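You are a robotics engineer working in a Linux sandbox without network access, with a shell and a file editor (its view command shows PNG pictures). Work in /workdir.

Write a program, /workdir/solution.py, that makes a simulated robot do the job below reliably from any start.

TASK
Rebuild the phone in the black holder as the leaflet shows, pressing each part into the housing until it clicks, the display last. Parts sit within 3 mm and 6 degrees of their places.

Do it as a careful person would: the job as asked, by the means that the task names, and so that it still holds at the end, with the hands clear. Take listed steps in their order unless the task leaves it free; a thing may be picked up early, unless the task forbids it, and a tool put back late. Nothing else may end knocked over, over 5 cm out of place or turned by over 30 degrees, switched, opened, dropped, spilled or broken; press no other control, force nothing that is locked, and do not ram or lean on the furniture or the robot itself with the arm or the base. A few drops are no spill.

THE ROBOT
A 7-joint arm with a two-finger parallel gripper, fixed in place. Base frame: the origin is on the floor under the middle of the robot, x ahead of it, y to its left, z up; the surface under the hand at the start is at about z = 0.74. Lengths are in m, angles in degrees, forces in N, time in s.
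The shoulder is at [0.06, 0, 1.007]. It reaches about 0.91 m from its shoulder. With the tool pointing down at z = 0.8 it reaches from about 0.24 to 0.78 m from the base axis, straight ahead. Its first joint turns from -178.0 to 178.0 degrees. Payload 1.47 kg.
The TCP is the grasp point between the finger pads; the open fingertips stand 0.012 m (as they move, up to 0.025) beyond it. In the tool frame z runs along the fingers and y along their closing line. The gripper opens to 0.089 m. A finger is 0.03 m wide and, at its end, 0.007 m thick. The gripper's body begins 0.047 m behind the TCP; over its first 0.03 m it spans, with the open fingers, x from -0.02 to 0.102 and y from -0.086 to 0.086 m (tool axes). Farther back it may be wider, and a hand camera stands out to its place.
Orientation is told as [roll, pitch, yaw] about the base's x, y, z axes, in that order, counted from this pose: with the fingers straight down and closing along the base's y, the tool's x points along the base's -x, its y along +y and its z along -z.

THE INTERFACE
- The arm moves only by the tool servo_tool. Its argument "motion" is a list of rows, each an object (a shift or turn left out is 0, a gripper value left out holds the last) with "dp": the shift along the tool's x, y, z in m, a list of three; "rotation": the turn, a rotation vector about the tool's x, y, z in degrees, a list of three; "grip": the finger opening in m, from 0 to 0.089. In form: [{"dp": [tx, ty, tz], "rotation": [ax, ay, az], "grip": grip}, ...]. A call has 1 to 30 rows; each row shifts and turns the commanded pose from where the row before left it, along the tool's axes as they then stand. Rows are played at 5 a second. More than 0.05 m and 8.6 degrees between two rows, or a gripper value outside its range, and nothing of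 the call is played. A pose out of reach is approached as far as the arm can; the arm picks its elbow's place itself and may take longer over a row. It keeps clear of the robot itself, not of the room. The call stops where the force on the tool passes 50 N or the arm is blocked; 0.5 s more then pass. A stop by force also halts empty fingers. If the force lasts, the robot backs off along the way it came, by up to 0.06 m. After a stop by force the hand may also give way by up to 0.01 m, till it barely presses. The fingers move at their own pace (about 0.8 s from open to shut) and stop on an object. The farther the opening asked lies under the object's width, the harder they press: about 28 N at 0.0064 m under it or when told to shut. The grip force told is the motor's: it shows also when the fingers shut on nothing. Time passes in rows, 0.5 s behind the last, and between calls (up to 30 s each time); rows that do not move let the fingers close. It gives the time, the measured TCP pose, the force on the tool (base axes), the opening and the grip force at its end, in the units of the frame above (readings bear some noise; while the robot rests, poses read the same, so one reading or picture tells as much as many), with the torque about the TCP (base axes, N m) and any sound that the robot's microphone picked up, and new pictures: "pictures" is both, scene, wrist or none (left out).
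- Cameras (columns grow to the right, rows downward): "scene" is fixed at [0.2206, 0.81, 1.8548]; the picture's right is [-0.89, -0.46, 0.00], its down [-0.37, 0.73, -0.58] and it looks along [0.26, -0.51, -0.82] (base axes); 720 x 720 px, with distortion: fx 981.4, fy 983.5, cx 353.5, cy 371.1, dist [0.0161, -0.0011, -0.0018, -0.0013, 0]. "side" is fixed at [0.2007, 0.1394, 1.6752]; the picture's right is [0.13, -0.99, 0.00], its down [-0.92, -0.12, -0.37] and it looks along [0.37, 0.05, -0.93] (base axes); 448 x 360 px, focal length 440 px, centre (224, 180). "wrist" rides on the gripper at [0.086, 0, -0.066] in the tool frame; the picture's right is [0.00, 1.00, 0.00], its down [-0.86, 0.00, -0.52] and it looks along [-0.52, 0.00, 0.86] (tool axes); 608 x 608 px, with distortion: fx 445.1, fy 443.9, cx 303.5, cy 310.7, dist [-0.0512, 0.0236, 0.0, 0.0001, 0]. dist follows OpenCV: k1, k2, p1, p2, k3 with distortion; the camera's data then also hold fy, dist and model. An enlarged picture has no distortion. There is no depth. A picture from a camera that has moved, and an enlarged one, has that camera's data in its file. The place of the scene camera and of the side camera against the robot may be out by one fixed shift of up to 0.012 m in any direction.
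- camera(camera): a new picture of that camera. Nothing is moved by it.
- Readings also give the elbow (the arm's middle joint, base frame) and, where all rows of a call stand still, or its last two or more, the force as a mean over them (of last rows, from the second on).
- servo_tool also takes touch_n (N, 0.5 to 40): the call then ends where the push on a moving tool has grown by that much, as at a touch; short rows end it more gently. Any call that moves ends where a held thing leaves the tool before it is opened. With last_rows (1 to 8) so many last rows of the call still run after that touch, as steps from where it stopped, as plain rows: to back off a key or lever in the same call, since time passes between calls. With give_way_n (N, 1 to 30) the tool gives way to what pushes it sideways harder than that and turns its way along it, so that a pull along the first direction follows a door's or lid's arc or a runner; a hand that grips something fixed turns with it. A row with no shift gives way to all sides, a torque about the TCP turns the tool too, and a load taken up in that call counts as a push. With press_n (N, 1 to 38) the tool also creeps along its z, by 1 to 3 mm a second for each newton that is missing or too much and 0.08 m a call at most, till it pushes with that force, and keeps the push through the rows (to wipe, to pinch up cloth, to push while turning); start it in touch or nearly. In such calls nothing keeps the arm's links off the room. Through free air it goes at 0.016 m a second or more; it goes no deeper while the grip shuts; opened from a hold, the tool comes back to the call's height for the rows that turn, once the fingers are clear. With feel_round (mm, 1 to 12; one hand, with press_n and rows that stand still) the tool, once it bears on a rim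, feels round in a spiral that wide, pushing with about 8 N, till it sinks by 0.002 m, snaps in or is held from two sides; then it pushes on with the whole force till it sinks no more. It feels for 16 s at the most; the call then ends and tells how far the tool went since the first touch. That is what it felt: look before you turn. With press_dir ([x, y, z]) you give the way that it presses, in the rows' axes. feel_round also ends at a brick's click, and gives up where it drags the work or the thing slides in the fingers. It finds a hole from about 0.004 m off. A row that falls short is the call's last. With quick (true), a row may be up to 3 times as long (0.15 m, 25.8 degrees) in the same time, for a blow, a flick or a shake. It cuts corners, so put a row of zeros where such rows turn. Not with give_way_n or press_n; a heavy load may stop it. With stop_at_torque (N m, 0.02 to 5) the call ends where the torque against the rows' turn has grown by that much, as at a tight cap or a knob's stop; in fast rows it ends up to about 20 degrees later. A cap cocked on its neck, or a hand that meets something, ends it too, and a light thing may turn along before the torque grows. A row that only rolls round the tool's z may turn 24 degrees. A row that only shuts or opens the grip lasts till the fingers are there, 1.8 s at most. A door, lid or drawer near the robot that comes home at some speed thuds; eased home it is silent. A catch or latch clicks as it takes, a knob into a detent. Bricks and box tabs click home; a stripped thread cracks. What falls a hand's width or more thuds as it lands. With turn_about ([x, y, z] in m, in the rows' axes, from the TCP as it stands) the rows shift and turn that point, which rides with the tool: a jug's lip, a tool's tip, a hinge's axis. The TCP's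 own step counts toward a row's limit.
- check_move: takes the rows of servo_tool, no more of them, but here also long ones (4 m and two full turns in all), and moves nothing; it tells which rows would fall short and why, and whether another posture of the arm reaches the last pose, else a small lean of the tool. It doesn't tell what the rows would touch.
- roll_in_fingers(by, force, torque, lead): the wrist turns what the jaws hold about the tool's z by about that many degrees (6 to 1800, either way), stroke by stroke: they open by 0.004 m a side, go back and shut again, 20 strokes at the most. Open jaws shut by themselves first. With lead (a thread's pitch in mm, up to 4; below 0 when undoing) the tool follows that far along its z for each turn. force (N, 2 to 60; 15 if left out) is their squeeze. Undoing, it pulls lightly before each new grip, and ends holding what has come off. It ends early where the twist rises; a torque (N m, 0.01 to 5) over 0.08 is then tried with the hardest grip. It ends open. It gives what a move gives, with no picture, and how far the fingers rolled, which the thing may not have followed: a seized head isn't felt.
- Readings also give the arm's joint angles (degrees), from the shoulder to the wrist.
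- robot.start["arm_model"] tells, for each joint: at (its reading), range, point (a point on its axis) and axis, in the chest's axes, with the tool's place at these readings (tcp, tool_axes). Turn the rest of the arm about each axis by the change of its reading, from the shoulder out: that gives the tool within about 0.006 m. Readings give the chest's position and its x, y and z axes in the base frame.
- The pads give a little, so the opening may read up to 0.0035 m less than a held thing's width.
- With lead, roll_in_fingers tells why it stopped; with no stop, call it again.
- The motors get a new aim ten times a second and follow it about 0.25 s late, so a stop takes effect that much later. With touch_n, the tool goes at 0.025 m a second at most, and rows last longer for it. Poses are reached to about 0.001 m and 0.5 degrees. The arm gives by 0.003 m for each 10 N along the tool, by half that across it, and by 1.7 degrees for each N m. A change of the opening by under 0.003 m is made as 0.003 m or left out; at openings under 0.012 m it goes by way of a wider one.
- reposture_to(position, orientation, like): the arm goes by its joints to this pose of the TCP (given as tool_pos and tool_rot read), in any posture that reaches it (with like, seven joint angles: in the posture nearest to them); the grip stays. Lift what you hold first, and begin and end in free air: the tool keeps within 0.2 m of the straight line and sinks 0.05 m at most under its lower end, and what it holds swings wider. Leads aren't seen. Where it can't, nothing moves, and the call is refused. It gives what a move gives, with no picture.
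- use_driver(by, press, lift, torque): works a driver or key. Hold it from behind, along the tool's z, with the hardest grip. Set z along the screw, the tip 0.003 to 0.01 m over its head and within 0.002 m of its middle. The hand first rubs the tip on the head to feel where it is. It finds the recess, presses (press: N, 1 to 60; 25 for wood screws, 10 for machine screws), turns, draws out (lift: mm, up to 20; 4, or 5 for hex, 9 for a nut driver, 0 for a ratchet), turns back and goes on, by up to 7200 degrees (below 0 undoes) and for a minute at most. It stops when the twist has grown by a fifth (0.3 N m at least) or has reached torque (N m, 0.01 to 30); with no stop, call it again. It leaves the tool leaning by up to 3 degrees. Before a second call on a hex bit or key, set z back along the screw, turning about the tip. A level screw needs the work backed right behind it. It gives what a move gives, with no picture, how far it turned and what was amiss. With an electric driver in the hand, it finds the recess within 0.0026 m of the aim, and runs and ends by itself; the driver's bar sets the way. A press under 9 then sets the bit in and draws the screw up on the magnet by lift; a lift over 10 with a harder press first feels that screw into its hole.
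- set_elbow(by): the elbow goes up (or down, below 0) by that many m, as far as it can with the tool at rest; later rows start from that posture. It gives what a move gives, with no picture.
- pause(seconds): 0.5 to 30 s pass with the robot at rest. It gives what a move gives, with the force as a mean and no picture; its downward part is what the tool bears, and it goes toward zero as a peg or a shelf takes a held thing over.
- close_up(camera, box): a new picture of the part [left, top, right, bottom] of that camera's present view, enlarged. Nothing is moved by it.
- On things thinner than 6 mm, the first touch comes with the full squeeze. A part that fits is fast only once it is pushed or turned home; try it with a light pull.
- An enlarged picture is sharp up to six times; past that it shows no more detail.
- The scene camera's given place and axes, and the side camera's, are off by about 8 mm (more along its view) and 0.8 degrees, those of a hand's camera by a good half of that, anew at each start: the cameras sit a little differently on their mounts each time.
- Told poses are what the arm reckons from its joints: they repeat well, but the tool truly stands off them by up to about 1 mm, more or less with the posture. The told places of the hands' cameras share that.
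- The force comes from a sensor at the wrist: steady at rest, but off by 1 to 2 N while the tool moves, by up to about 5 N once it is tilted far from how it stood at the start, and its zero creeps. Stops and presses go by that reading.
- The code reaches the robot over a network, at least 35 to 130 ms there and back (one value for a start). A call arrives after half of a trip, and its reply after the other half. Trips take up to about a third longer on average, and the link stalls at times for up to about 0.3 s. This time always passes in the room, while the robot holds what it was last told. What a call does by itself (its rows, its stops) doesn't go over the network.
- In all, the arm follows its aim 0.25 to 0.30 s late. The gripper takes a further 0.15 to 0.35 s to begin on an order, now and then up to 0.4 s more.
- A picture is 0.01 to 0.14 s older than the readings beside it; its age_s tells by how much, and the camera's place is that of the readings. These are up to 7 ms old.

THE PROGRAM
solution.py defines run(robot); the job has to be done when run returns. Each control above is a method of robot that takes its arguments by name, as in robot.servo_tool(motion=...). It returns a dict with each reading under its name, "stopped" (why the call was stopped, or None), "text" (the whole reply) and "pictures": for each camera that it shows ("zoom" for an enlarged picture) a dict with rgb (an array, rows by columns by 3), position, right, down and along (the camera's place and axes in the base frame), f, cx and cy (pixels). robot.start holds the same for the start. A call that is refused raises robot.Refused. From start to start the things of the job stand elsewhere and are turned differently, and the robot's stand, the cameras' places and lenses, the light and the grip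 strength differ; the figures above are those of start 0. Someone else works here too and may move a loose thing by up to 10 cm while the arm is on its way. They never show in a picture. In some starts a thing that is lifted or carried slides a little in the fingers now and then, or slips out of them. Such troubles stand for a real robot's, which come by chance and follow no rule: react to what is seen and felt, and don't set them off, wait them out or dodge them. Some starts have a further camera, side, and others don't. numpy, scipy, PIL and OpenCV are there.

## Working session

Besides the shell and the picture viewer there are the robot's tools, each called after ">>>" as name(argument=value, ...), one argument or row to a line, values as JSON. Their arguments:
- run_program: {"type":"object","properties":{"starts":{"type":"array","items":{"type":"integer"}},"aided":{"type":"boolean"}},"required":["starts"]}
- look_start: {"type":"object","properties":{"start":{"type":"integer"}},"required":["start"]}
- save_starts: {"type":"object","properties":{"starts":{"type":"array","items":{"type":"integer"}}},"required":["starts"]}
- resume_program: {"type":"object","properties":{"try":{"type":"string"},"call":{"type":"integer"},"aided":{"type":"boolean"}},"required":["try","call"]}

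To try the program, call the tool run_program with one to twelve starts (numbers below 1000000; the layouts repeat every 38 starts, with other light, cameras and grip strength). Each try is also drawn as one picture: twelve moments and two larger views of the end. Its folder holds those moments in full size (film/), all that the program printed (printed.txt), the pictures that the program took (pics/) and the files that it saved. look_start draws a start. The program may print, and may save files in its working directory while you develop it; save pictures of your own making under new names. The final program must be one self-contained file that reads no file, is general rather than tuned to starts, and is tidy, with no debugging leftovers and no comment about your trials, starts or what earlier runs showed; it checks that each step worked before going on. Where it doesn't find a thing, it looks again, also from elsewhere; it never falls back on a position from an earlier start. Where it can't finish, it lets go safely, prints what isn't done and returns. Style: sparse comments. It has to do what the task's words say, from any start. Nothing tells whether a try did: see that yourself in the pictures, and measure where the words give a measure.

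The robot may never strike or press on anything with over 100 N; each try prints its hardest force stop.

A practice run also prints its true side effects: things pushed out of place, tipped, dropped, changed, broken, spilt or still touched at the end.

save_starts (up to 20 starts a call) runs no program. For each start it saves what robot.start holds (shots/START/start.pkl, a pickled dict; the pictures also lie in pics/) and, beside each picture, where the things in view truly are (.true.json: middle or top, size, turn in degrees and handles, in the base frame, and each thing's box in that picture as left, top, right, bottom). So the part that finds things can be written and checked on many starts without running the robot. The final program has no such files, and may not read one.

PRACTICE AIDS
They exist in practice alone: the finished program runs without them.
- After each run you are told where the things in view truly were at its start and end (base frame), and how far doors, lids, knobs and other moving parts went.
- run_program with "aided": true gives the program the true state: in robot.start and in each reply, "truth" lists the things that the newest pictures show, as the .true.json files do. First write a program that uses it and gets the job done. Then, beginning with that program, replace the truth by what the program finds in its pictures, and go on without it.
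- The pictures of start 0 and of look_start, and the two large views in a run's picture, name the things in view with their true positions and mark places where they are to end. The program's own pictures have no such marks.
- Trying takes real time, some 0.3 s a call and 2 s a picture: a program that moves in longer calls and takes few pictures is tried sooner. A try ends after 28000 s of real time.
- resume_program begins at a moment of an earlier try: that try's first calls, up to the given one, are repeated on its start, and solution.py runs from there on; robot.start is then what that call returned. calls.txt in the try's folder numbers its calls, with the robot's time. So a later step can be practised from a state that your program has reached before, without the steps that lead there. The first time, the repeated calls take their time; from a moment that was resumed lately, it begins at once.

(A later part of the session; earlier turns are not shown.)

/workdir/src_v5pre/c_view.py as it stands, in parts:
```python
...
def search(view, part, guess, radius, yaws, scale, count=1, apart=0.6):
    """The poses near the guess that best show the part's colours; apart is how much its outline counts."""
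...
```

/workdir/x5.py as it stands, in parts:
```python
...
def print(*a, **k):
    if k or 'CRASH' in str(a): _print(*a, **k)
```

```bash
cd /workdir && cat sm.py; python sm.py 041; python sm.py 042; python sm.py 039; grep -h "plan display link" runs/032*/log.txt | cut -c1-90 | head -30
```

```text
import sys,re,glob
# one line per part that had more than the injected trouble
for d in sorted(glob.glob(f'runs/{sys.argv[1]}*')):
    cur='start'; S={cur:[]}
    for l in open(d+'/log.txt'):
        m=re.match(r'\[\d+ c\d+ p(\d+)\] (.*)',l)
        if not m: continue
        p,w=m.groups()
        if w.startswith('====='): cur=w[6:]; S[cur]=[]
        elif w.startswith('INJECT'): S[cur].append('INJ')
        elif w.startswith('found over'): S[cur].append(p+':back'+re.search(r' ([\d.]+) \[',w)[1])
        elif w.startswith(('TROUBLE','FAILED','CRASH')):
            t=w.replace('TROUBLE ','').replace(cur,'').replace('overturned','o')
            t=re.sub(r'\s+',' ',re.sub(r'\b(the|is|it|was|out|something|in)\b','',t)).strip()[:24]
            if not (S[cur][-1:]==['INJ'] and t=='slipped'): S[cur].append(p+':'+t)
            else: S[cur][-1]='inj'
    for k,v in S.items():
        if v and v!=['inj']: print(d[9:],k,'|',', '.join(g[0]+(f' x{len(g)}' if len(g)>1 else '') for g in [list(g) for _,g in __import__('itertools').groupby(v,lambda x:x.split(':')[-1])]).replace("fingers' way at",'way').replace('not where seen','gone'))
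start12 vibration motor | 89:phone has left its place
start17 motor bracket | 124:slipped
start22 earpiece | 58:slipped
start25 display link | 104:did not go, 105:gone, 109:clicked as gripped
start25 shield can | 115:slipped
start27 display link | 111:did not go
start31 display link | 91:gone
start32 survey | 26:battery gone
start32 battery | 46:slipped, 48:did not go
start33 battery | 52:slipped
start33 shield can | 119:did not go, 121:slipped, 123:did not go
start34 battery | 44:slipped
start12 vibration motor | 89:misplaced, 91:way, 93:slipped, 94:misplaced, 95:had to be pushed into op x7, 102:gone, 105:had to be pushed into op x8
start15 housing | 40:slipped
start16 motor bracket | 110:slipped, 114:no longer where, 116:slipped, 119:hand did not get where g, 121:slipped, 124:gone x9, 150:hand did not get where g, 151:gone x2, 156:hand did not get where g, 157:gone x2
start17 link cover | 130:misplaced, 132:slipped, 137:misplaced x2, 149:slipped x2, 163:misplaced, 165:way, 170:slipped, 180:misplaced, 181:gone x8
start18 link cover | 123:misplaced, 125:way, 127:slipped
start19 display link | 102:misplaced, 104:slipped, 107:misplaced, 109:way, 110:had to be pushed into op, 111:gone, 115:way, 117:slipped, 120:misplaced, 121:had to be pushed into op, 122:gone, 126:way x3, 131:had to be pushed into op, 132:gone, 136:slipped, 139:misplaced, 141:way, 142:had to be pushed into op
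start20 housing | 31:slipped, 34:had to be pushed into op x2, 38:slipped
start21 battery | 45:gone
start6 survey | 33:battery gone
[736 c578 p169] plan display link [6.67, [180, 0, 6, 1, 10]] [456.99, -401.39, 749.06, 0.0
[750 c587 p170] plan display link [6.66, [180, 0, 6, 1, 10]] [457.75, -400.41, 752.22, -0.
[529 c384 p93] plan display link [6.66, [180, 0, 6, 1, 10]] [404.28, -392.49, 748.66, -0.0
[540 c391 p94] plan display link [6.66, [180, 0, 6, 1, 10]] [404.46, -393.22, 751.93, -0.0
[599 c432 p103] plan display link [6.64, [180, 0, 6, 1, 10]] [437.06, 384.86, 749.81, 0.0,
[610 c440 p104] plan display link [6.64, [180, 0, 6, 1, 10]] [437.55, 384.16, 752.59, 0.0,
[562 c424 p99] plan display link [6.63, [180, 0, 6, 1, 10]] [571.5, 329.01, 750.03, 0.0, -
[573 c431 p100] plan display link [6.63, [180, 0, 6, 1, 10]] [571.66, 328.92, 752.14, -0.0
[596 c466 p127] plan display link [6.73, [180, 0, 6, 1, 10]] [556.86, 267.11, 749.61, 0.0,
[606 c473 p128] plan display link [6.73, [180, 0, 6, 1, 10]] [557.31, 267.3, 752.1, 0.0, 0
[533 c401 p93] plan display link [6.57, [180, 0, 6, 1, 10]] [530.95, -423.63, 750.25, 0.0,
[545 c408 p94] plan display link [6.57, [180, 0, 6, 1, 10]] [531.36, -423.96, 752.49, 0.0,
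[570 c433 p102] plan display link [6.63, [180, 0, 6, 1, 10]] [557.91, 364.54, 749.52, 0.0,
[581 c440 p103] plan display link [6.63, [180, 0, 6, 1, 10]] [558.07, 364.27, 751.98, -0.0
[528 c394 p92] plan display link [6.65, [180, 0, 6, 1, 10]] [520.43, 336.54, 750.38, 0.0, 
[538 c401 p93] plan display link [6.65, [180, 0, 6, 1, 10]] [519.97, 337.27, 752.41, -0.0,
[733 c614 p204] plan display link [6.67, [180, 0, 6, 1, 10]] [514.02, 337.7, 749.12, 0.0, 
[743 c621 p205] plan display link [6.67, [180, 0, 6, 1, 10]] [514.53, 338.34, 752.3, 0.0, 
[496 c370 p89] plan display link [6.67, [180, 0, 6, 1, 10]] [336.67, -492.74, 749.49, 0.0,
[506 c377 p90] plan display link [6.67, [180, 0, 6, 1, 10]] [335.99, -492.83, 751.33, 0.0,
[585 c436 p108] plan display link [6.63, [180, 0, 6, 1, 10]] [436.56, -391.8, 749.35, 0.0,
[596 c442 p109] plan display link [6.63, [180, 0, 6, 1, 10]] [436.53, -390.57, 752.53, 0.0
[530 c389 p91] plan display link [6.61, [180, 0, 6, 1, 10]] [515.0, 419.45, 749.48, 0.0, -
[541 c396 p92] plan display link [6.61, [180, 0, 6, 1, 10]] [515.12, 419.15, 752.46, -0.0,
```

```bash
cd /workdir && cat > t12.py <<'E'
import re,glob,sys
rows=[]
for pre in sys.argv[1:]:
  for d in sorted(glob.glob(f'runs/{pre}*')):
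    L=open(d+'/log.txt').read().splitlines(); M={int(re.match(r'\[\S+ c(\d+)',l)[1]):l for l in open(d+'/moves.txt')}
    plan=None
    for i,l in enumerate(L):
        m=re.search(r'plan display link \[\S+ (\[.*?\])\] \[\S+ \S+ (\S+),',l)
        if m: plan=m[1]; z=float(m[2])
        elif ' plan ' in l: plan=None
        m=re.search(r'c(\d+) p\d+\] depth (\S+) (\S+)',l)
        if m and plan and z<756:
            c=int(m[1]); g=[re.search(r' g (\S+ \S+)',M[k])[1] for k in (c+2,c+3) if k in M]
            tip=[float(re.search(r'tip (\S+)',M[k])[1]) for k in (c,c+2)]
            res='?'; put=''
            for l2 in L[i+1:]:
                if ' put ' in l2: put=l2.split('put')[1]
                if 'X laid' in l2: res=l2.split('laid')[1]; break
                if put and 'sight display link' in l2 and '043' not in d: res=l2.split('link')[1]; break
                if ' plan ' in l2 or 'TROUBLE' in l2: res=l2[-30:]; break
            rows.append((plan,float(m[2]),d[5:],g,round(tip[1]-tip[0],2),put,res))
for r in sorted(rows): print(*r)
E
python t12.py 041 042 043 | cut -c1-200
```

```text
[0, 0, 0, 1, 10] 2.94 043_start5 ['9.2 10.8', '9.2 11.0'] 0.15  [-0.16, 0.52, 3.19, -0.1, 0.2, 0.2]  3.3 4 [0.03, 0.09, 0.0, 0.0, 0.0, -1.28] False
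[0, 0, 0, 1, 10] 2.97 043_start6 ['9.2 8.9', '9.2 9.6'] 0.35  [-0.3, -0.09, 3.99, -0.3, 0.2, -0.06]  3.3 0.4 [-0.4, 0.07, 0.0, -0.0, 0.0, 0.33] False
[0, 0, 0, 1, 10] 3.19 043_start5 ['9.2 11.0', '9.2 10.8'] 0.07  [-0.09, -0.04, 4.01, 0.1, 0.2, 0.16]  3.3 0.4 [-0.73, 0.01, 0.0, 0.0, 0.0, -0.04] False
[0, 0, 0, 1, 10] 3.19 043_start5 ['9.2 19.5', '9.2 18.9'] -0.87  [-0.15, 0.22, 4.62, -0.0, -0.1, -0.07]  3.3 0.4 [-0.28, 0.18, 0.0, 0.0, 0.0, 0.68] False
[0, 0, 0, 1, 10] 3.22 043_start19 ['9.2 7.3', '9.2 7.3'] 0.36  [0.06, -0.49, 4.05, 0.2, 0.2, 0.11]  3.3 4 [-0.68, -0.02, 0.0, -0.0, 0.0, 0.09] False
[0, 0, 0, 1, 10] 3.59 043_start19 ['9.2 7.2', '9.2 6.7'] 0.09  [-0.28, -0.39, 4.79, -0.2, -0.0, 0.04]  3.3 0.4 [-0.27, -0.33, 0.0, -0.0, 0.0, 0.2] False
[0, 0, 0, 1, 10] 3.61 043_start19 ['9.2 7.0', '9.2 6.8'] 0.76  [0.08, -0.11, 3.52, -0.3, -0.0, -0.09]  3.3 4 [-1.01, -0.02, 0.0, -0.0, 0.0, 1.26] False
[0, 0, 0, 1, 10] 3.66 043_start19 ['9.2 18.6', '9.2 18.5'] 0.24  [-0.33, -0.06, 4.74, 0.1, 0.1, -0.29]  3.3 0.4 [-0.4, -0.04, 0.0, -0.0, 0.0, -0.19] False
[0, 0, 24, 1, 10] 2.59 043_start5 ['9.2 19.3', '9.2 19.4'] -0.85  [-0.06, 0.09, 4.09, 0.0, 0.0, -0.25]  2.7 0.4 [0.02, 0.2, -0.0, -0.0, -0.0, -4.16] False
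[0, 0, 30, 1, 10] 2.37 043_start11 ['9.1 19.3', '9.1 18.5'] 0.32  [-0.54, 0.11, 2.96, 0.09, 0.2, -0.26]  2.7 4 [-0.42, 0.31, -0.0, 0.0, -0.0, 1.05] False
[0, 0, 30, 1, 10] 2.61 043_start10 ['9.1 7.9', '9.1 8.6'] 0.14  [0.04, 0.32, 3.37, -0.17, -0.2, 0.07]  2.7 4 [-0.11, 0.75, -0.0, 0.0, -0.0, 0.95] False
[0, 0, 30, 1, 10] 2.61 043_start11 ['9.1 9.6', '9.1 9.5'] 0.14  [-0.3, 0.48, 2.86, -0.17, -0.0, 0.05]  2.7 0.4 [-0.08, 0.29, -0.0, -0.0, -0.0, 1.94] False
[0, 0, 30, 1, 10] 2.61 043_start19 ['9.2 7.7', '9.2 7.9'] 0.15  [0.2, 0.28, 3.15, 0.09, 0.0, 0.26]  2.7 4 [-0.52, 1.22, -0.0, 0.0, -0.0, 3.36] False
[0, 0, 30, 1, 10] 2.8 043_start5 ['8.9 20.0', '8.9 19.3'] 0.19  [-0.47, 0.11, 3.38, 0.17, 0.3, 0.16]  2.7 0.4 [-0.34, 0.57, -0.0, -0.0, -0.0, -2.26] False
[0, 0, 30, 1, 10] 2.91 043_start19 ['9.2 7.1', '9.2 6.8'] 0.47  [-0.41, -0.06, 3.14, -0.09, -0.2, 0.15]  2.7 4 [-0.56, 0.63, -0.0, -0.0, -0.0, -0.22] False
[0, 0, 30, 1, 10] 2.93 043_start11 ['9.1 18.7', '9.1 19.1'] 0.14  [-0.52, 0.1, 3.46, -0.09, 0.1, 0.03]  2.7 0.4 [0.09, -0.11, -0.0, -0.0, -0.0, 4.26] False
[0, 0, 30, 1, 10] 3.01 043_start19 ['9.2 6.9', '9.2 6.8'] 0.04  [0.14, 0.04, 3.33, 0.09, -0.0, -0.07]  2.7 0.4 [-0.2, -0.25, -0.0, 0.0, -0.0, -1.99] False
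[0, 0, 30, 1, 10] 3.02 043_start19 ['9.2 7.2', '9.2 6.9'] 0.25  [-0.31, 0.28, 3.25, 0.17, -0.0, -0.24]  2.7 0.4 [-0.03, 0.65, -0.0, 0.0, -0.0, -0.05] False
[0, 0, 6, 1, 10] 3.0 041_start19 ['9.2 10.0', '8.8 9.9'] 0.27  [-0.4, 0.45, 2.75, -0.1, -0.2, 0.21]  [[1.0, [0.08, 0.02, 0.0, -0.0, 0.0, 0.0]]]
[0, 0, 6, 1, 10] 3.05 043_start11 ['9.1 18.8', '9.1 19.2'] 0.16  [0.24, 0.0, 2.87, -0.0, -0.4, 0.4]  3.3 0.4 [-0.59, -0.12, 0.0, -0.0, 0.0, 1.86] False
[0, 0, 6, 1, 10] 3.22 043_start11 ['9.1 19.0', '9.1 19.2'] 0.16  [-0.54, 0.44, 2.59, -0.2, 0.2, -0.29]  3.3 0.4 [-0.27, 0.34, 0.0, -0.0, 0.0, 3.66] False
[0, 0, 6, 1, 10] 3.45 043_start11 ['9.1 8.4', '8.9 8.5'] 0.07  [0.23, 0.27, 3.43, 0.1, 0.4, 0.06]  3.3 4 [-0.36, 0.2, 0.0, -0.0, 0.0, -1.41] False
[0, 5.0, -18, 1, 10] 3.27 043_start11 ['9.1 18.8', '9.1 19.4'] 0.07  [-0.25, 0.27, 1.97, 0.1, 0.2, 0.06]  3.3 4 [-0.7, -0.61, 0.0, -0.0, 0.0, -0.48] False
[180, -5.0, 24, 1, 10] 2.99 042_start31 ['9.2 10.4', '9.2 11.3'] -0.5  [-0.27, 0.67, 2.68, 0.09, -0.1, 0.02]  [[1.0, [0.08, 0.92, 0.0, -0.0, -0.0, -0.72]]]
[180, -5.0, 24, 1, 10] 3.46 042_start33 ['9.1 18.5', '9.1 18.9'] 0.14  [-0.09, -0.06, 2.12, 0.0, -0.2, 0.13]  [[1.0, [0.11, 0.72, 0.0, -0.0, -0.0, 2.3]]]
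[180, -5.0, 24, 1, 10] 3.52 042_start36 ['9.2 19.6', '9.2 19.2'] 0.15  [0.12, 0.64, 1.61, 0.18, 0.2, -0.03]  [[1.0, [-0.62, -0.07, 0.0, -0.0, -0.0, 2.56]]]
[180, -5.0, 36, 1, 10] 2.95 042_start25 ['9.2 8.4', '9.2 8.5'] 0.09  [-0.05, 0.35, 1.86, 0.08, -0.0, -0.18]  [[1.0, [-0.0, 0.29, 0.0, 0.0, -0.0, 6.24]]]
[180, -5.0, 36, 1, 10] 2.99 042_start32 ['9.2 18.0', '9.2 18.5'] 0.13  [0.1, -0.05, 2.42, 0.08, 0.2, 0.23]  [[0.69, [0.24, 0.23, 0.0, -0.0, -0.0, 2.48]], [0.69, [0.24, 0.23, 0.0, -0.0, -0.0, 2.48]], [
[180, -5.0, 36, 1, 10] 3.08 042_start23 ['9.2 18.8', '9.2 18.5'] 0.12  [0.02, 0.13, 1.95, -0.08, -0.1, 0.02]  [[0.97, [-0.43, 0.04, 0.0, 0.0, -0.0, 4.61]]]
[180, -5.0, 36, 1, 10] 3.24 042_start27 ['9.2 18.4', '9.2 19.0'] 0.01  [0.42, 0.05, 3.18, -0.0, -0.4, -0.18]  [[1.0, [0.5, -0.74, 0.0, -0.0, -0.0, 8.18]]]
[180, -5.0, 36, 1, 10] 3.26 042_start24 ['9.3 7.5', '9.3 7.7'] 0.12  [0.29, -0.42, 2.33, -0.24, 0.0, -0.3]  [[1.0, [0.41, 0.58, 0.0, -0.0, -0.0, -2.86]]]
[180, -5.0, 36, 1, 10] 3.28 042_start26 ['9.3 19.4', '9.3 19.0'] 0.12  [0.63, 0.27, 1.68, -0.24, -0.1, -0.02]  [[0.85, [0.53, -0.19, 0.0, 0.0, -0.0, 5.14]]]
[180, -5.0, 36, 1, 10] 3.28 042_start34 ['9.3 6.7', '9.3 6.9'] 0.12  [0.32, 0.21, 2.64, 0.16, -0.2, -0.06]  [[1.0, [0.35, -0.21, 0.0, -0.0, -0.0, -0.51]]]
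[180, -5.0, 36, 1, 10] 3.46 042_start22 ['9.2 6.9', '9.2 7.2'] 0.03  [0.06, 0.45, 1.99, 0.16, -0.0, -0.26]  [[1.0, [0.22, 0.33, 0.0, 0.0, -0.0, 1.6]]]
[180, -5.0, 36, 1, 10] 3.68 042_start28 ['9.3 18.0', '9.3 18.1'] 0.13  [0.55, 0.09, 2.65, -0.0, 0.0, -0.03]  [[1.0, [0.3, 0.26, 0.0, 0.0, -0.0, 1.57]]]
[180, 0, 0, 1, 10] 2.91 043_start26 ['9.3 19.2', '9.3 18.8'] 0.15  [-0.33, 0.6, 3.94, 0.1, 0.0, -0.03]  3.3 4 [0.8, -0.92, 0.0, -0.0, -0.0, -0.16] False
[180, 0, 0, 1, 10] 2.99 043_start26 ['9.3 18.7', '9.3 18.7'] 0.68  [-0.32, -0.19, 3.5, -0.2, -0.1, 0.19]  3.3 0.4 [1.1, 0.05, 0.0, -0.0, -0.0, 1.11] False
[180, 0, 0, 1, 10] 3.07 043_start29 ['9.2 8.3', '9.2 8.4'] 0.16  [0.09, -0.12, 3.87, 0.1, 0.2, -0.12]  3.3 4 [0.83, -0.4, 0.0, -0.0, -0.0, -0.04] False
[180, 0, 0, 1, 10] 3.08 043_start26 ['9.3 8.5', '9.3 8.1'] 0.45  [-0.12, 0.01, 3.48, -0.1, 0.1, -0.07]  3.3 4 [0.9, 0.25, 0.0, 0.0, -0.0, -0.21] False
[180, 0, 0, 1, 10] 3.11 043_start28 ['9.3 18.6', '9.3 18.5'] 0.16  [-0.06, -0.08, 3.09, -0.0, 0.1, 0.1]  3.3 4 [1.0, 0.19, 0.0, 0.0, 0.0, 0.25] False
[180, 0, 0, 1, 10] 3.11 043_start9 ['9.2 18.5', '9.2 19.4'] 0.06  [-0.4, 0.48, 3.68, 0.1, -0.0, -0.18]  3.3 4 [1.06, -0.36, 0.0, 0.0, -0.0, -1.66] False
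[180, 0, 0, 1, 10] 3.18 043_start26 ['9.3 18.6', '9.3 18.7'] 0.15  [0.03, 0.0, 3.94, -0.0, -0.1, 0.16]  3.3 0.4 [0.58, -0.23, 0.0, 0.0, -0.0, -1.85] False
[180, 0, 0, 1, 10] 3.29 043_start28 ['9.3 9.9', '9.3 9.8'] 0.14  [0.1, 0.43, 3.82, 0.2, 0.4, -0.11]  3.3 0.4 [1.09, 0.36, 0.0, 0.0, -0.0, 0.26] False
[180, 0, 0, 1, 10] 3.31 043_start28 ['9.3 18.1', '9.3 18.6'] 0.48  [-0.6, 0.51, 3.92, 0.1, 0.0, 0.21]  3.3 0.4 [0.52, 0.08, 0.0, 0.0, -0.0, -0.84] False
[180, 0, 0, 1, 10] 3.38 043_start4 ['9.2 7.0', '9.2 7.1'] 0.22  [0.08, 0.51, 4.2, -0.2, 0.0, 0.2]  3.3 0.4 [1.14, -0.11, 0.0, -0.0, -0.0, 0.21] False
[180, 0, 0, 1, 10] 3.38 043_start5 ['9.2 19.9', '9.2 19.2'] 0.18  [0.42, -0.08, 5.03, 0.2, -0.0, -0.02]  3.3 4 [1.0, -0.16, 0.0, -0.0, -0.0, -0.72] False
[180, 0, 0, 1, 10] 3.38 043_start6 ['9.2 7.6', '9.2 7.6'] 0.15  [0.15, -0.15, 4.33, 0.3, 0.1, 0.21]  3.3 4 [1.25, 0.08, 0.0, 0.0, -0.0, -1.96] False
[180, 0, 0, 1, 10] 3.41 043_start4 ['9.2 6.7', '9.2 6.5'] 0.17  [0.51, 0.42, 4.01, -0.4, -0.1, 0.1]  3.3 0.4 [0.9, 0.02, 0.0, -0.0, -0.0, -0.41] False
[180, 0, 0, 1, 10] 3.49 043_start29 ['8.8 7.0', '8.8 7.4'] 0.1  [0.16, 0.18, 4.78, 0.3, 0.0, 0.11]  3.3 0.4 [0.73, -0.28, 0.0, 0.0, -0.0, 0.11] False
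[180, 0, 0, 1, 10] 3.61 043_start6 ['9.2 8.1', '9.2 7.8'] 0.36  [-0.32, 0.2, 4.53, 0.1, -0.1, -0.26]  3.3 0.4 [1.33, 0.3, 0.0, 0.0, -0.0, -2.6] False
[180, 0, 0, 1, 10] 3.67 043_start4 ['9.2 7.4', '9.2 6.9'] 0.09  [0.29, -0.23, 4.26, 0.1, -0.0, -0.05]  3.3 4 [0.73, -0.08, 0.0, 0.0, -0.0, -1.88] False
[180, 0, 0, 1, 10] 3.68 043_start4 ['9.2 7.0', '9.2 7.0'] 0.25  [-0.2, 0.01, 4.96, 0.0, -0.2, -0.11]  3.3 4 [1.23, -0.35, 0.0, -0.0, -0.0, -1.36] False
[180, 0, 30, 1, 10] 2.31 043_start6 ['9.2 6.9', '9.2 6.9'] 0.14  [0.11, 0.05, 3.12, -0.26, 0.0, -0.09]  2.7 0.4 [-0.17, 0.39, 0.0, 0.0, -0.0, 1.92] False
[180, 0, 30, 1, 10] 2.32 043_start6 ['9.2 7.7', '9.2 7.3'] -0.77  [0.37, 0.75, 4.17, 0.17, 0.3, -0.38]  2.7 4 [-0.26, 0.9, 0.0, 0.0, -0.0, 1.2] False
[180, 0, 30, 1, 10] 2.41 043_start11 ['9.1 18.9', '9.1 19.1'] 0.15  [0.15, 0.16, 2.91, -0.17, -0.2, 0.09]  2.7 4 [-0.03, 0.28, 0.0, 0.0, -0.0, -2.38] False
[180, 0, 30, 1, 10] 2.41 043_start26 ['8.7 9.8', '8.7 9.5'] 0.09  [-0.09, -0.48, 2.8, -0.09, 0.0, -0.3]  2.7 0.4 [0.2, -0.14, 0.0, 0.0, -0.0, 1.77] False
[180, 0, 30, 1, 10] 2.41 043_start28 ['9.3 19.1', '9.3 18.8'] 0.13  [-0.18, -0.21, 2.97, -0.09, 0.1, 0.2]  2.7 0.4 [0.24, 0.25, 0.0, 0.0, -0.0, 2.36] False
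[180, 0, 30, 1, 10] 2.41 043_start28 ['9.3 19.8', '9.3 18.9'] 0.03  [0.09, 0.68, 4.35, 0.09, 0.0, -0.06]  2.7 4 [0.43, 0.49, 0.0, 0.0, -0.0, 0.82] False
[180, 0, 30, 1, 10] 2.42 043_start5 ['9.2 11.0', '9.2 10.2'] -0.66  [0.09, -0.17, 3.71, -0.26, 0.2, -0.14]  2.7 4 [0.1, -0.04, 0.0, -0.0, -0.0, 0.31] False
[180, 0, 30, 1, 10] 2.42 043_start5 ['9.2 18.7', '9.2 18.9'] 0.03  [-0.2, -0.33, 3.09, -0.09, 0.3, -0.13]  2.7 4 [0.19, -0.55, 0.0, -0.0, -0.0, 3.08] False
[180, 0, 30, 1, 10] 2.42 043_start9 ['9.2 19.6', '9.2 19.2'] 0.13  [-0.01, 0.49, 2.68, -0.09, -0.3, 0.13]  2.7 0.4 [0.22, 0.14, 0.0, 0.0, -0.0, 3.4] False
[180, 0, 30, 1, 10] 2.43 043_start9 ['9.2 18.6', '9.2 18.5'] 0.29  [-0.21, 0.42, 2.62, -0.17, -0.0, 0.17]  2.7 4 [0.16, 0.41, 0.0, 0.0, -0.0, 1.84] False
[180, 0, 30, 1, 10] 2.5 043_start9 ['9.2 8.5', '9.2 8.7'] 0.16  [-0.36, -0.06, 3.24, 0.09, -0.2, -0.04]  2.7 0.4 [0.17, 0.01, -0.0, 0.0, 0.0, -5.5] False
[180, 0, 30, 1, 10] 2.51 043_start28 ['9.3 18.5', '9.3 18.3'] 0.13  [-0.44, 0.88, 3.14, 0.26, 0.0, 0.35]  2.7 4 [0.08, 0.15, 0.0, 0.0, -0.0, -7.02] False
[180, 0, 30, 1, 10] 2.61 043_start28 ['9.3 18.2', '9.3 18.5'] 0.13  [0.1, 0.53, 3.26, 0.17, -0.3, -0.02]  2.7 0.4 [0.16, 0.28, 0.0, 0.0, -0.0, -0.08] False
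[180, 0, 30, 1, 10] 2.61 043_start6 ['9.2 17.9', '9.2 17.7'] 0.14  [-0.08, 0.5, 3.9, 0.0, -0.1, 0.02]  2.7 4 [0.26, 0.06, 0.0, -0.0, -0.0, 1.3] False
[180, 0, 30, 1, 10] 2.61 043_start9 ['9.2 19.2', '9.2 19.5'] 0.14  [-0.04, 0.53, 3.29, 0.26, 0.3, 0.01]  2.7 4 [-0.08, -0.33, -0.0, -0.0, 0.0, 2.94] False
[180, 0, 30, 1, 10] 2.7 043_start4 ['9.2 7.4', '9.2 7.8'] 0.15  [-0.3, 0.04, 3.41, 0.0, 0.0, 0.24]  2.7 4 [0.55, -0.33, 0.0, 0.0, -0.0, 0.77] False
[180, 0, 30, 1, 10] 2.71 043_start23 ['9.2 7.7', '9.2 8.0'] 0.21  [0.02, -0.38, 3.4, -0.26, 0.3, -0.2]  2.7 4 [0.54, -2.14, 0.0, 0.0, -0.0, 0.52] False
[180, 0, 30, 1, 10] 2.71 043_start26 ['9.3 10.5', '9.3 10.3'] 0.13  [-0.32, 0.22, 3.3, -0.26, 0.2, 0.34]  2.7 0.4 [-0.0, 0.62, 0.0, -0.0, -0.0, 0.05] False
[180, 0, 30, 1, 10] 2.81 043_start1 ['9.1 18.1', '9.1 18.4'] 0.04  [-0.07, 0.28, 3.72, 0.26, -0.0, 0.01]  2.7 4 [0.34, 0.24, 0.0, 0.0, 0.0, 0.11] False
[180, 0, 30, 1, 10] 2.9 043_start26 ['9.3 19.2', '9.3 19.2'] 0.13  [-0.15, -0.09, 2.93, 0.09, 0.0, -0.17]  2.7 4 [0.18, -0.57, 0.0, 0.0, -0.0, 1.23] False
[180, 0, 30, 1, 10] 2.9 043_start4 ['9.2 7.0', '9.2 7.3'] 0.15  [-0.32, 0.18, 3.18, -0.09, -0.1, -0.06]  2.7 0.4 [-0.03, -0.2, 0.0, -0.0, -0.0, -0.64] False
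[180, 0, 30, 1, 10] 2.91 043_start10 ['9.1 10.0', '9.1 9.9'] 0.14  [0.32, 0.53, 3.68, -0.09, -0.2, 0.24]  2.7 0.4 [-0.37, -0.32, 0.0, 0.0, -0.0, 2.54] False
[180, 0, 30, 1, 10] 2.92 043_start26 ['8.7 10.4', '8.7 10.9'] 0.18  [0.09, 0.42, 3.3, 0.35, -0.3, 0.06]  2.7 4 [0.57, -0.48, 0.0, 0.0, -0.0, 0.19] False
[180, 0, 30, 1, 10] 2.92 043_start29 ['9.2 6.5', '9.2 6.8'] 0.13  [-0.73, 0.42, 3.19, 0.17, -0.1, 0.39]  2.7 4 [0.28, -0.14, 0.0, 0.0, -0.0, 2.04] False
[180, 0, 30, 1, 10] 2.92 043_start29 ['9.2 6.7', '9.2 7.4'] 0.13  [0.25, 0.46, 3.42, 0.09, 0.1, -0.01]  2.7 0.4 [0.1, 0.34, 0.0, -0.0, -0.0, 0.24] False
[180, 0, 30, 1, 10] 2.92 043_start4 ['9.2 19.7', '9.2 19.9'] 0.32  [0.16, -0.18, 3.27, -0.35, -0.1, -0.06]  2.7 0.4 [-0.0, -0.53, 0.0, -0.0, -0.0, -2.24] False
[180, 0, 30, 1, 10] 2.99 043_start4 ['9.2 6.9', '9.2 6.9'] 0.23  [0.4, -0.05, 3.34, -0.09, -0.2, -0.21]  2.7 4 [0.42, 0.28, 0.0, -0.0, -0.0, -0.63] False
[180, 0, 30, 1, 10] 3.02 043_start6 ['9.2 7.9', '9.2 8.0'] 0.13  [0.52, -0.21, 4.0, 0.09, -0.1, -0.15]  2.7 0.4 [0.06, -0.04, 0.0, 0.0, -0.0, 2.8] False
[180, 0, 30, 1, 10] 3.1 043_start1 ['9.1 11.0', '9.1 10.6'] 0.25  [-0.48, 0.53, 3.98, 0.08, 0.3, 0.23]  2.7 0.4 [-0.08, 0.43, -0.0, -0.0, 0.0, 1.74] False
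[180, 0, 6, 1, 10] 2.71 043_start23 ['6.0 0.1', '6.0 0.1'] 1.32  ?
[180, 0, 6, 1, 10] 2.71 043_start28 ['9.3 10.0', '9.3 9.5'] 0.35  [0.26, 0.59, 2.66, -0.0, -0.0, 0.35]  3.3 4 [0.68, 0.02, 0.0, 0.0, -0.0, 0.3] False
[180, 0, 6, 1, 10] 2.71 043_start6 ['9.2 7.8', '9.2 7.9'] 0.16  [-0.1, 0.45, 2.7, -0.0, 0.3, 0.02]  3.3 4 [0.27, -0.48, 0.0, 0.0, -0.0, 1.94] False
[180, 0, 6, 1, 10] 2.79 043_start1 ['5.7 0.0', '6.1 0.1'] 1.78  ?
[180, 0, 6, 1, 10] 2.92 043_start29 ['9.2 9.6', '9.2 9.6'] 0.36  ?
[180, 0, 6, 1, 10] 2.94 041_start12 ['9.1 9.1', '9.1 8.7'] 0.16  [-0.36, -0.31, 2.68, -0.0, 0.0, 0.06]  [[1.0, [0.52, -0.07, 0.0, 0.0, -0.0, 1.78]]]
[180, 0, 6, 1, 10] 3.06 043_start10 ['9.1 18.5', '9.1 19.0'] 0.65  ?
[180, 0, 6, 1, 10] 3.13 043_start9 ['9.2 7.4', '9.2 7.8'] 0.16  [-0.27, 0.08, 2.71, -0.2, 0.0, 0.12]  3.3 4 [0.4, -0.48, 0.0, 0.0, -0.0, -0.62] False
[180, 0, 6, 1, 10] 3.24 041_start16 ['9.2 18.7', '9.2 19.3'] 0.26  [0.37, -0.13, 2.93, -0.0, 0.1, 0.01]  [[1.0, [-0.06, -0.39, 0.0, -0.0, -0.0, 0.43]]]
[180, 0, 6, 1, 10] 3.34 043_start9 ['9.2 8.1', '9.2 8.2'] 0.15  [-0.54, 0.14, 3.13, -0.1, -0.2, 0.26]  3.3 0.4 [0.6, -0.03, 0.0, 0.0, -0.0, 0.92] False
[180, 0, 6, 1, 10] 3.44 041_start17 ['9.2 8.6', '9.2 8.5'] 0.17  [0.17, -0.28, 3.34, 0.0, 0.1, -0.25]  [[1.0, [0.6, 0.21, 0.0, 0.0, -0.0, -4.41]]]
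[180, 0, 6, 1, 10] 3.48 043_start9 ['9.2 18.6', '9.2 19.2'] 0.17  [-0.23, 0.11, 3.33, -0.1, 0.0, -0.13]  3.3 0.4 [0.23, 0.36, 0.0, -0.0, -0.0, -2.39] False
```

```bash
cd /workdir && grep -h "plan \(shield\|motor bracket\|link cover\)" runs/04[12]*/log.txt | sed 's/.*plan //; s/\[[0-9.]*, \[/[/; s/\]\].*//' | sort | uniq -c; cat t11.py
```

```text
      2 link cover [0, 0, 0, 1, 10
     30 link cover [180, 0, 0, 1, 10
     22 motor bracket [0, 0, 0, 1, 10
      2 motor bracket [0, 0, 6, 1, 10
      4 motor bracket [180, 0, 18, 1, 10
      2 motor bracket [180, 0, 30, 1, 10
      4 motor bracket [90, 0, 0, 1, 10
      1 shield can [0, 0, -6, 1, 10
      1 shield can [0, 0, 30, 1, 10
      8 shield can [180, 0, 6, 1, 10
      2 shield can [180, 0, 6, 1, 5
     24 shield can [90, 0, 0, 1, 10
from off import *
import glob,types
import off
for d in sorted(glob.glob('runs/039*')+glob.glob('runs/032*')):
    try: st=ST(d[5:],'display_link')
    except Exception as e: continue
    b=Bench.__new__(Bench); A={p.name:p for p in [HOUSING,*SEATS]}
    st.update(trays=[Block(*t) for t in st['trays']], pedestals=[Block(*t) for t in st.pop('blocks')], unnamed=[Block(*t) for t in st.get('unnamed', [])], places={A[k]: v for k, v in st['places'].items()}, fitted=[A[k] for k in st['fitted']])
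    b.__dict__.update(st); b.chart()
    if LINK not in b.places: continue
    b.places[LINK][2,3]=752
    g=plan_grasp(b,LINK,[],True); hold=inv(b.places[LINK])@g.tool; sink=b.relief(b.seat(LINK),LINK)
    c,yaw=seating(b,LINK,hold,9,sink); t=b.seat(LINK)@turn(z=yaw)@hold
    print(d[9:],tuple(g.style),yaw,round(c,1),round(sink(fingertips(t,9,4)),1),round(strain(g.tool),1),round(strain(t),1))
```

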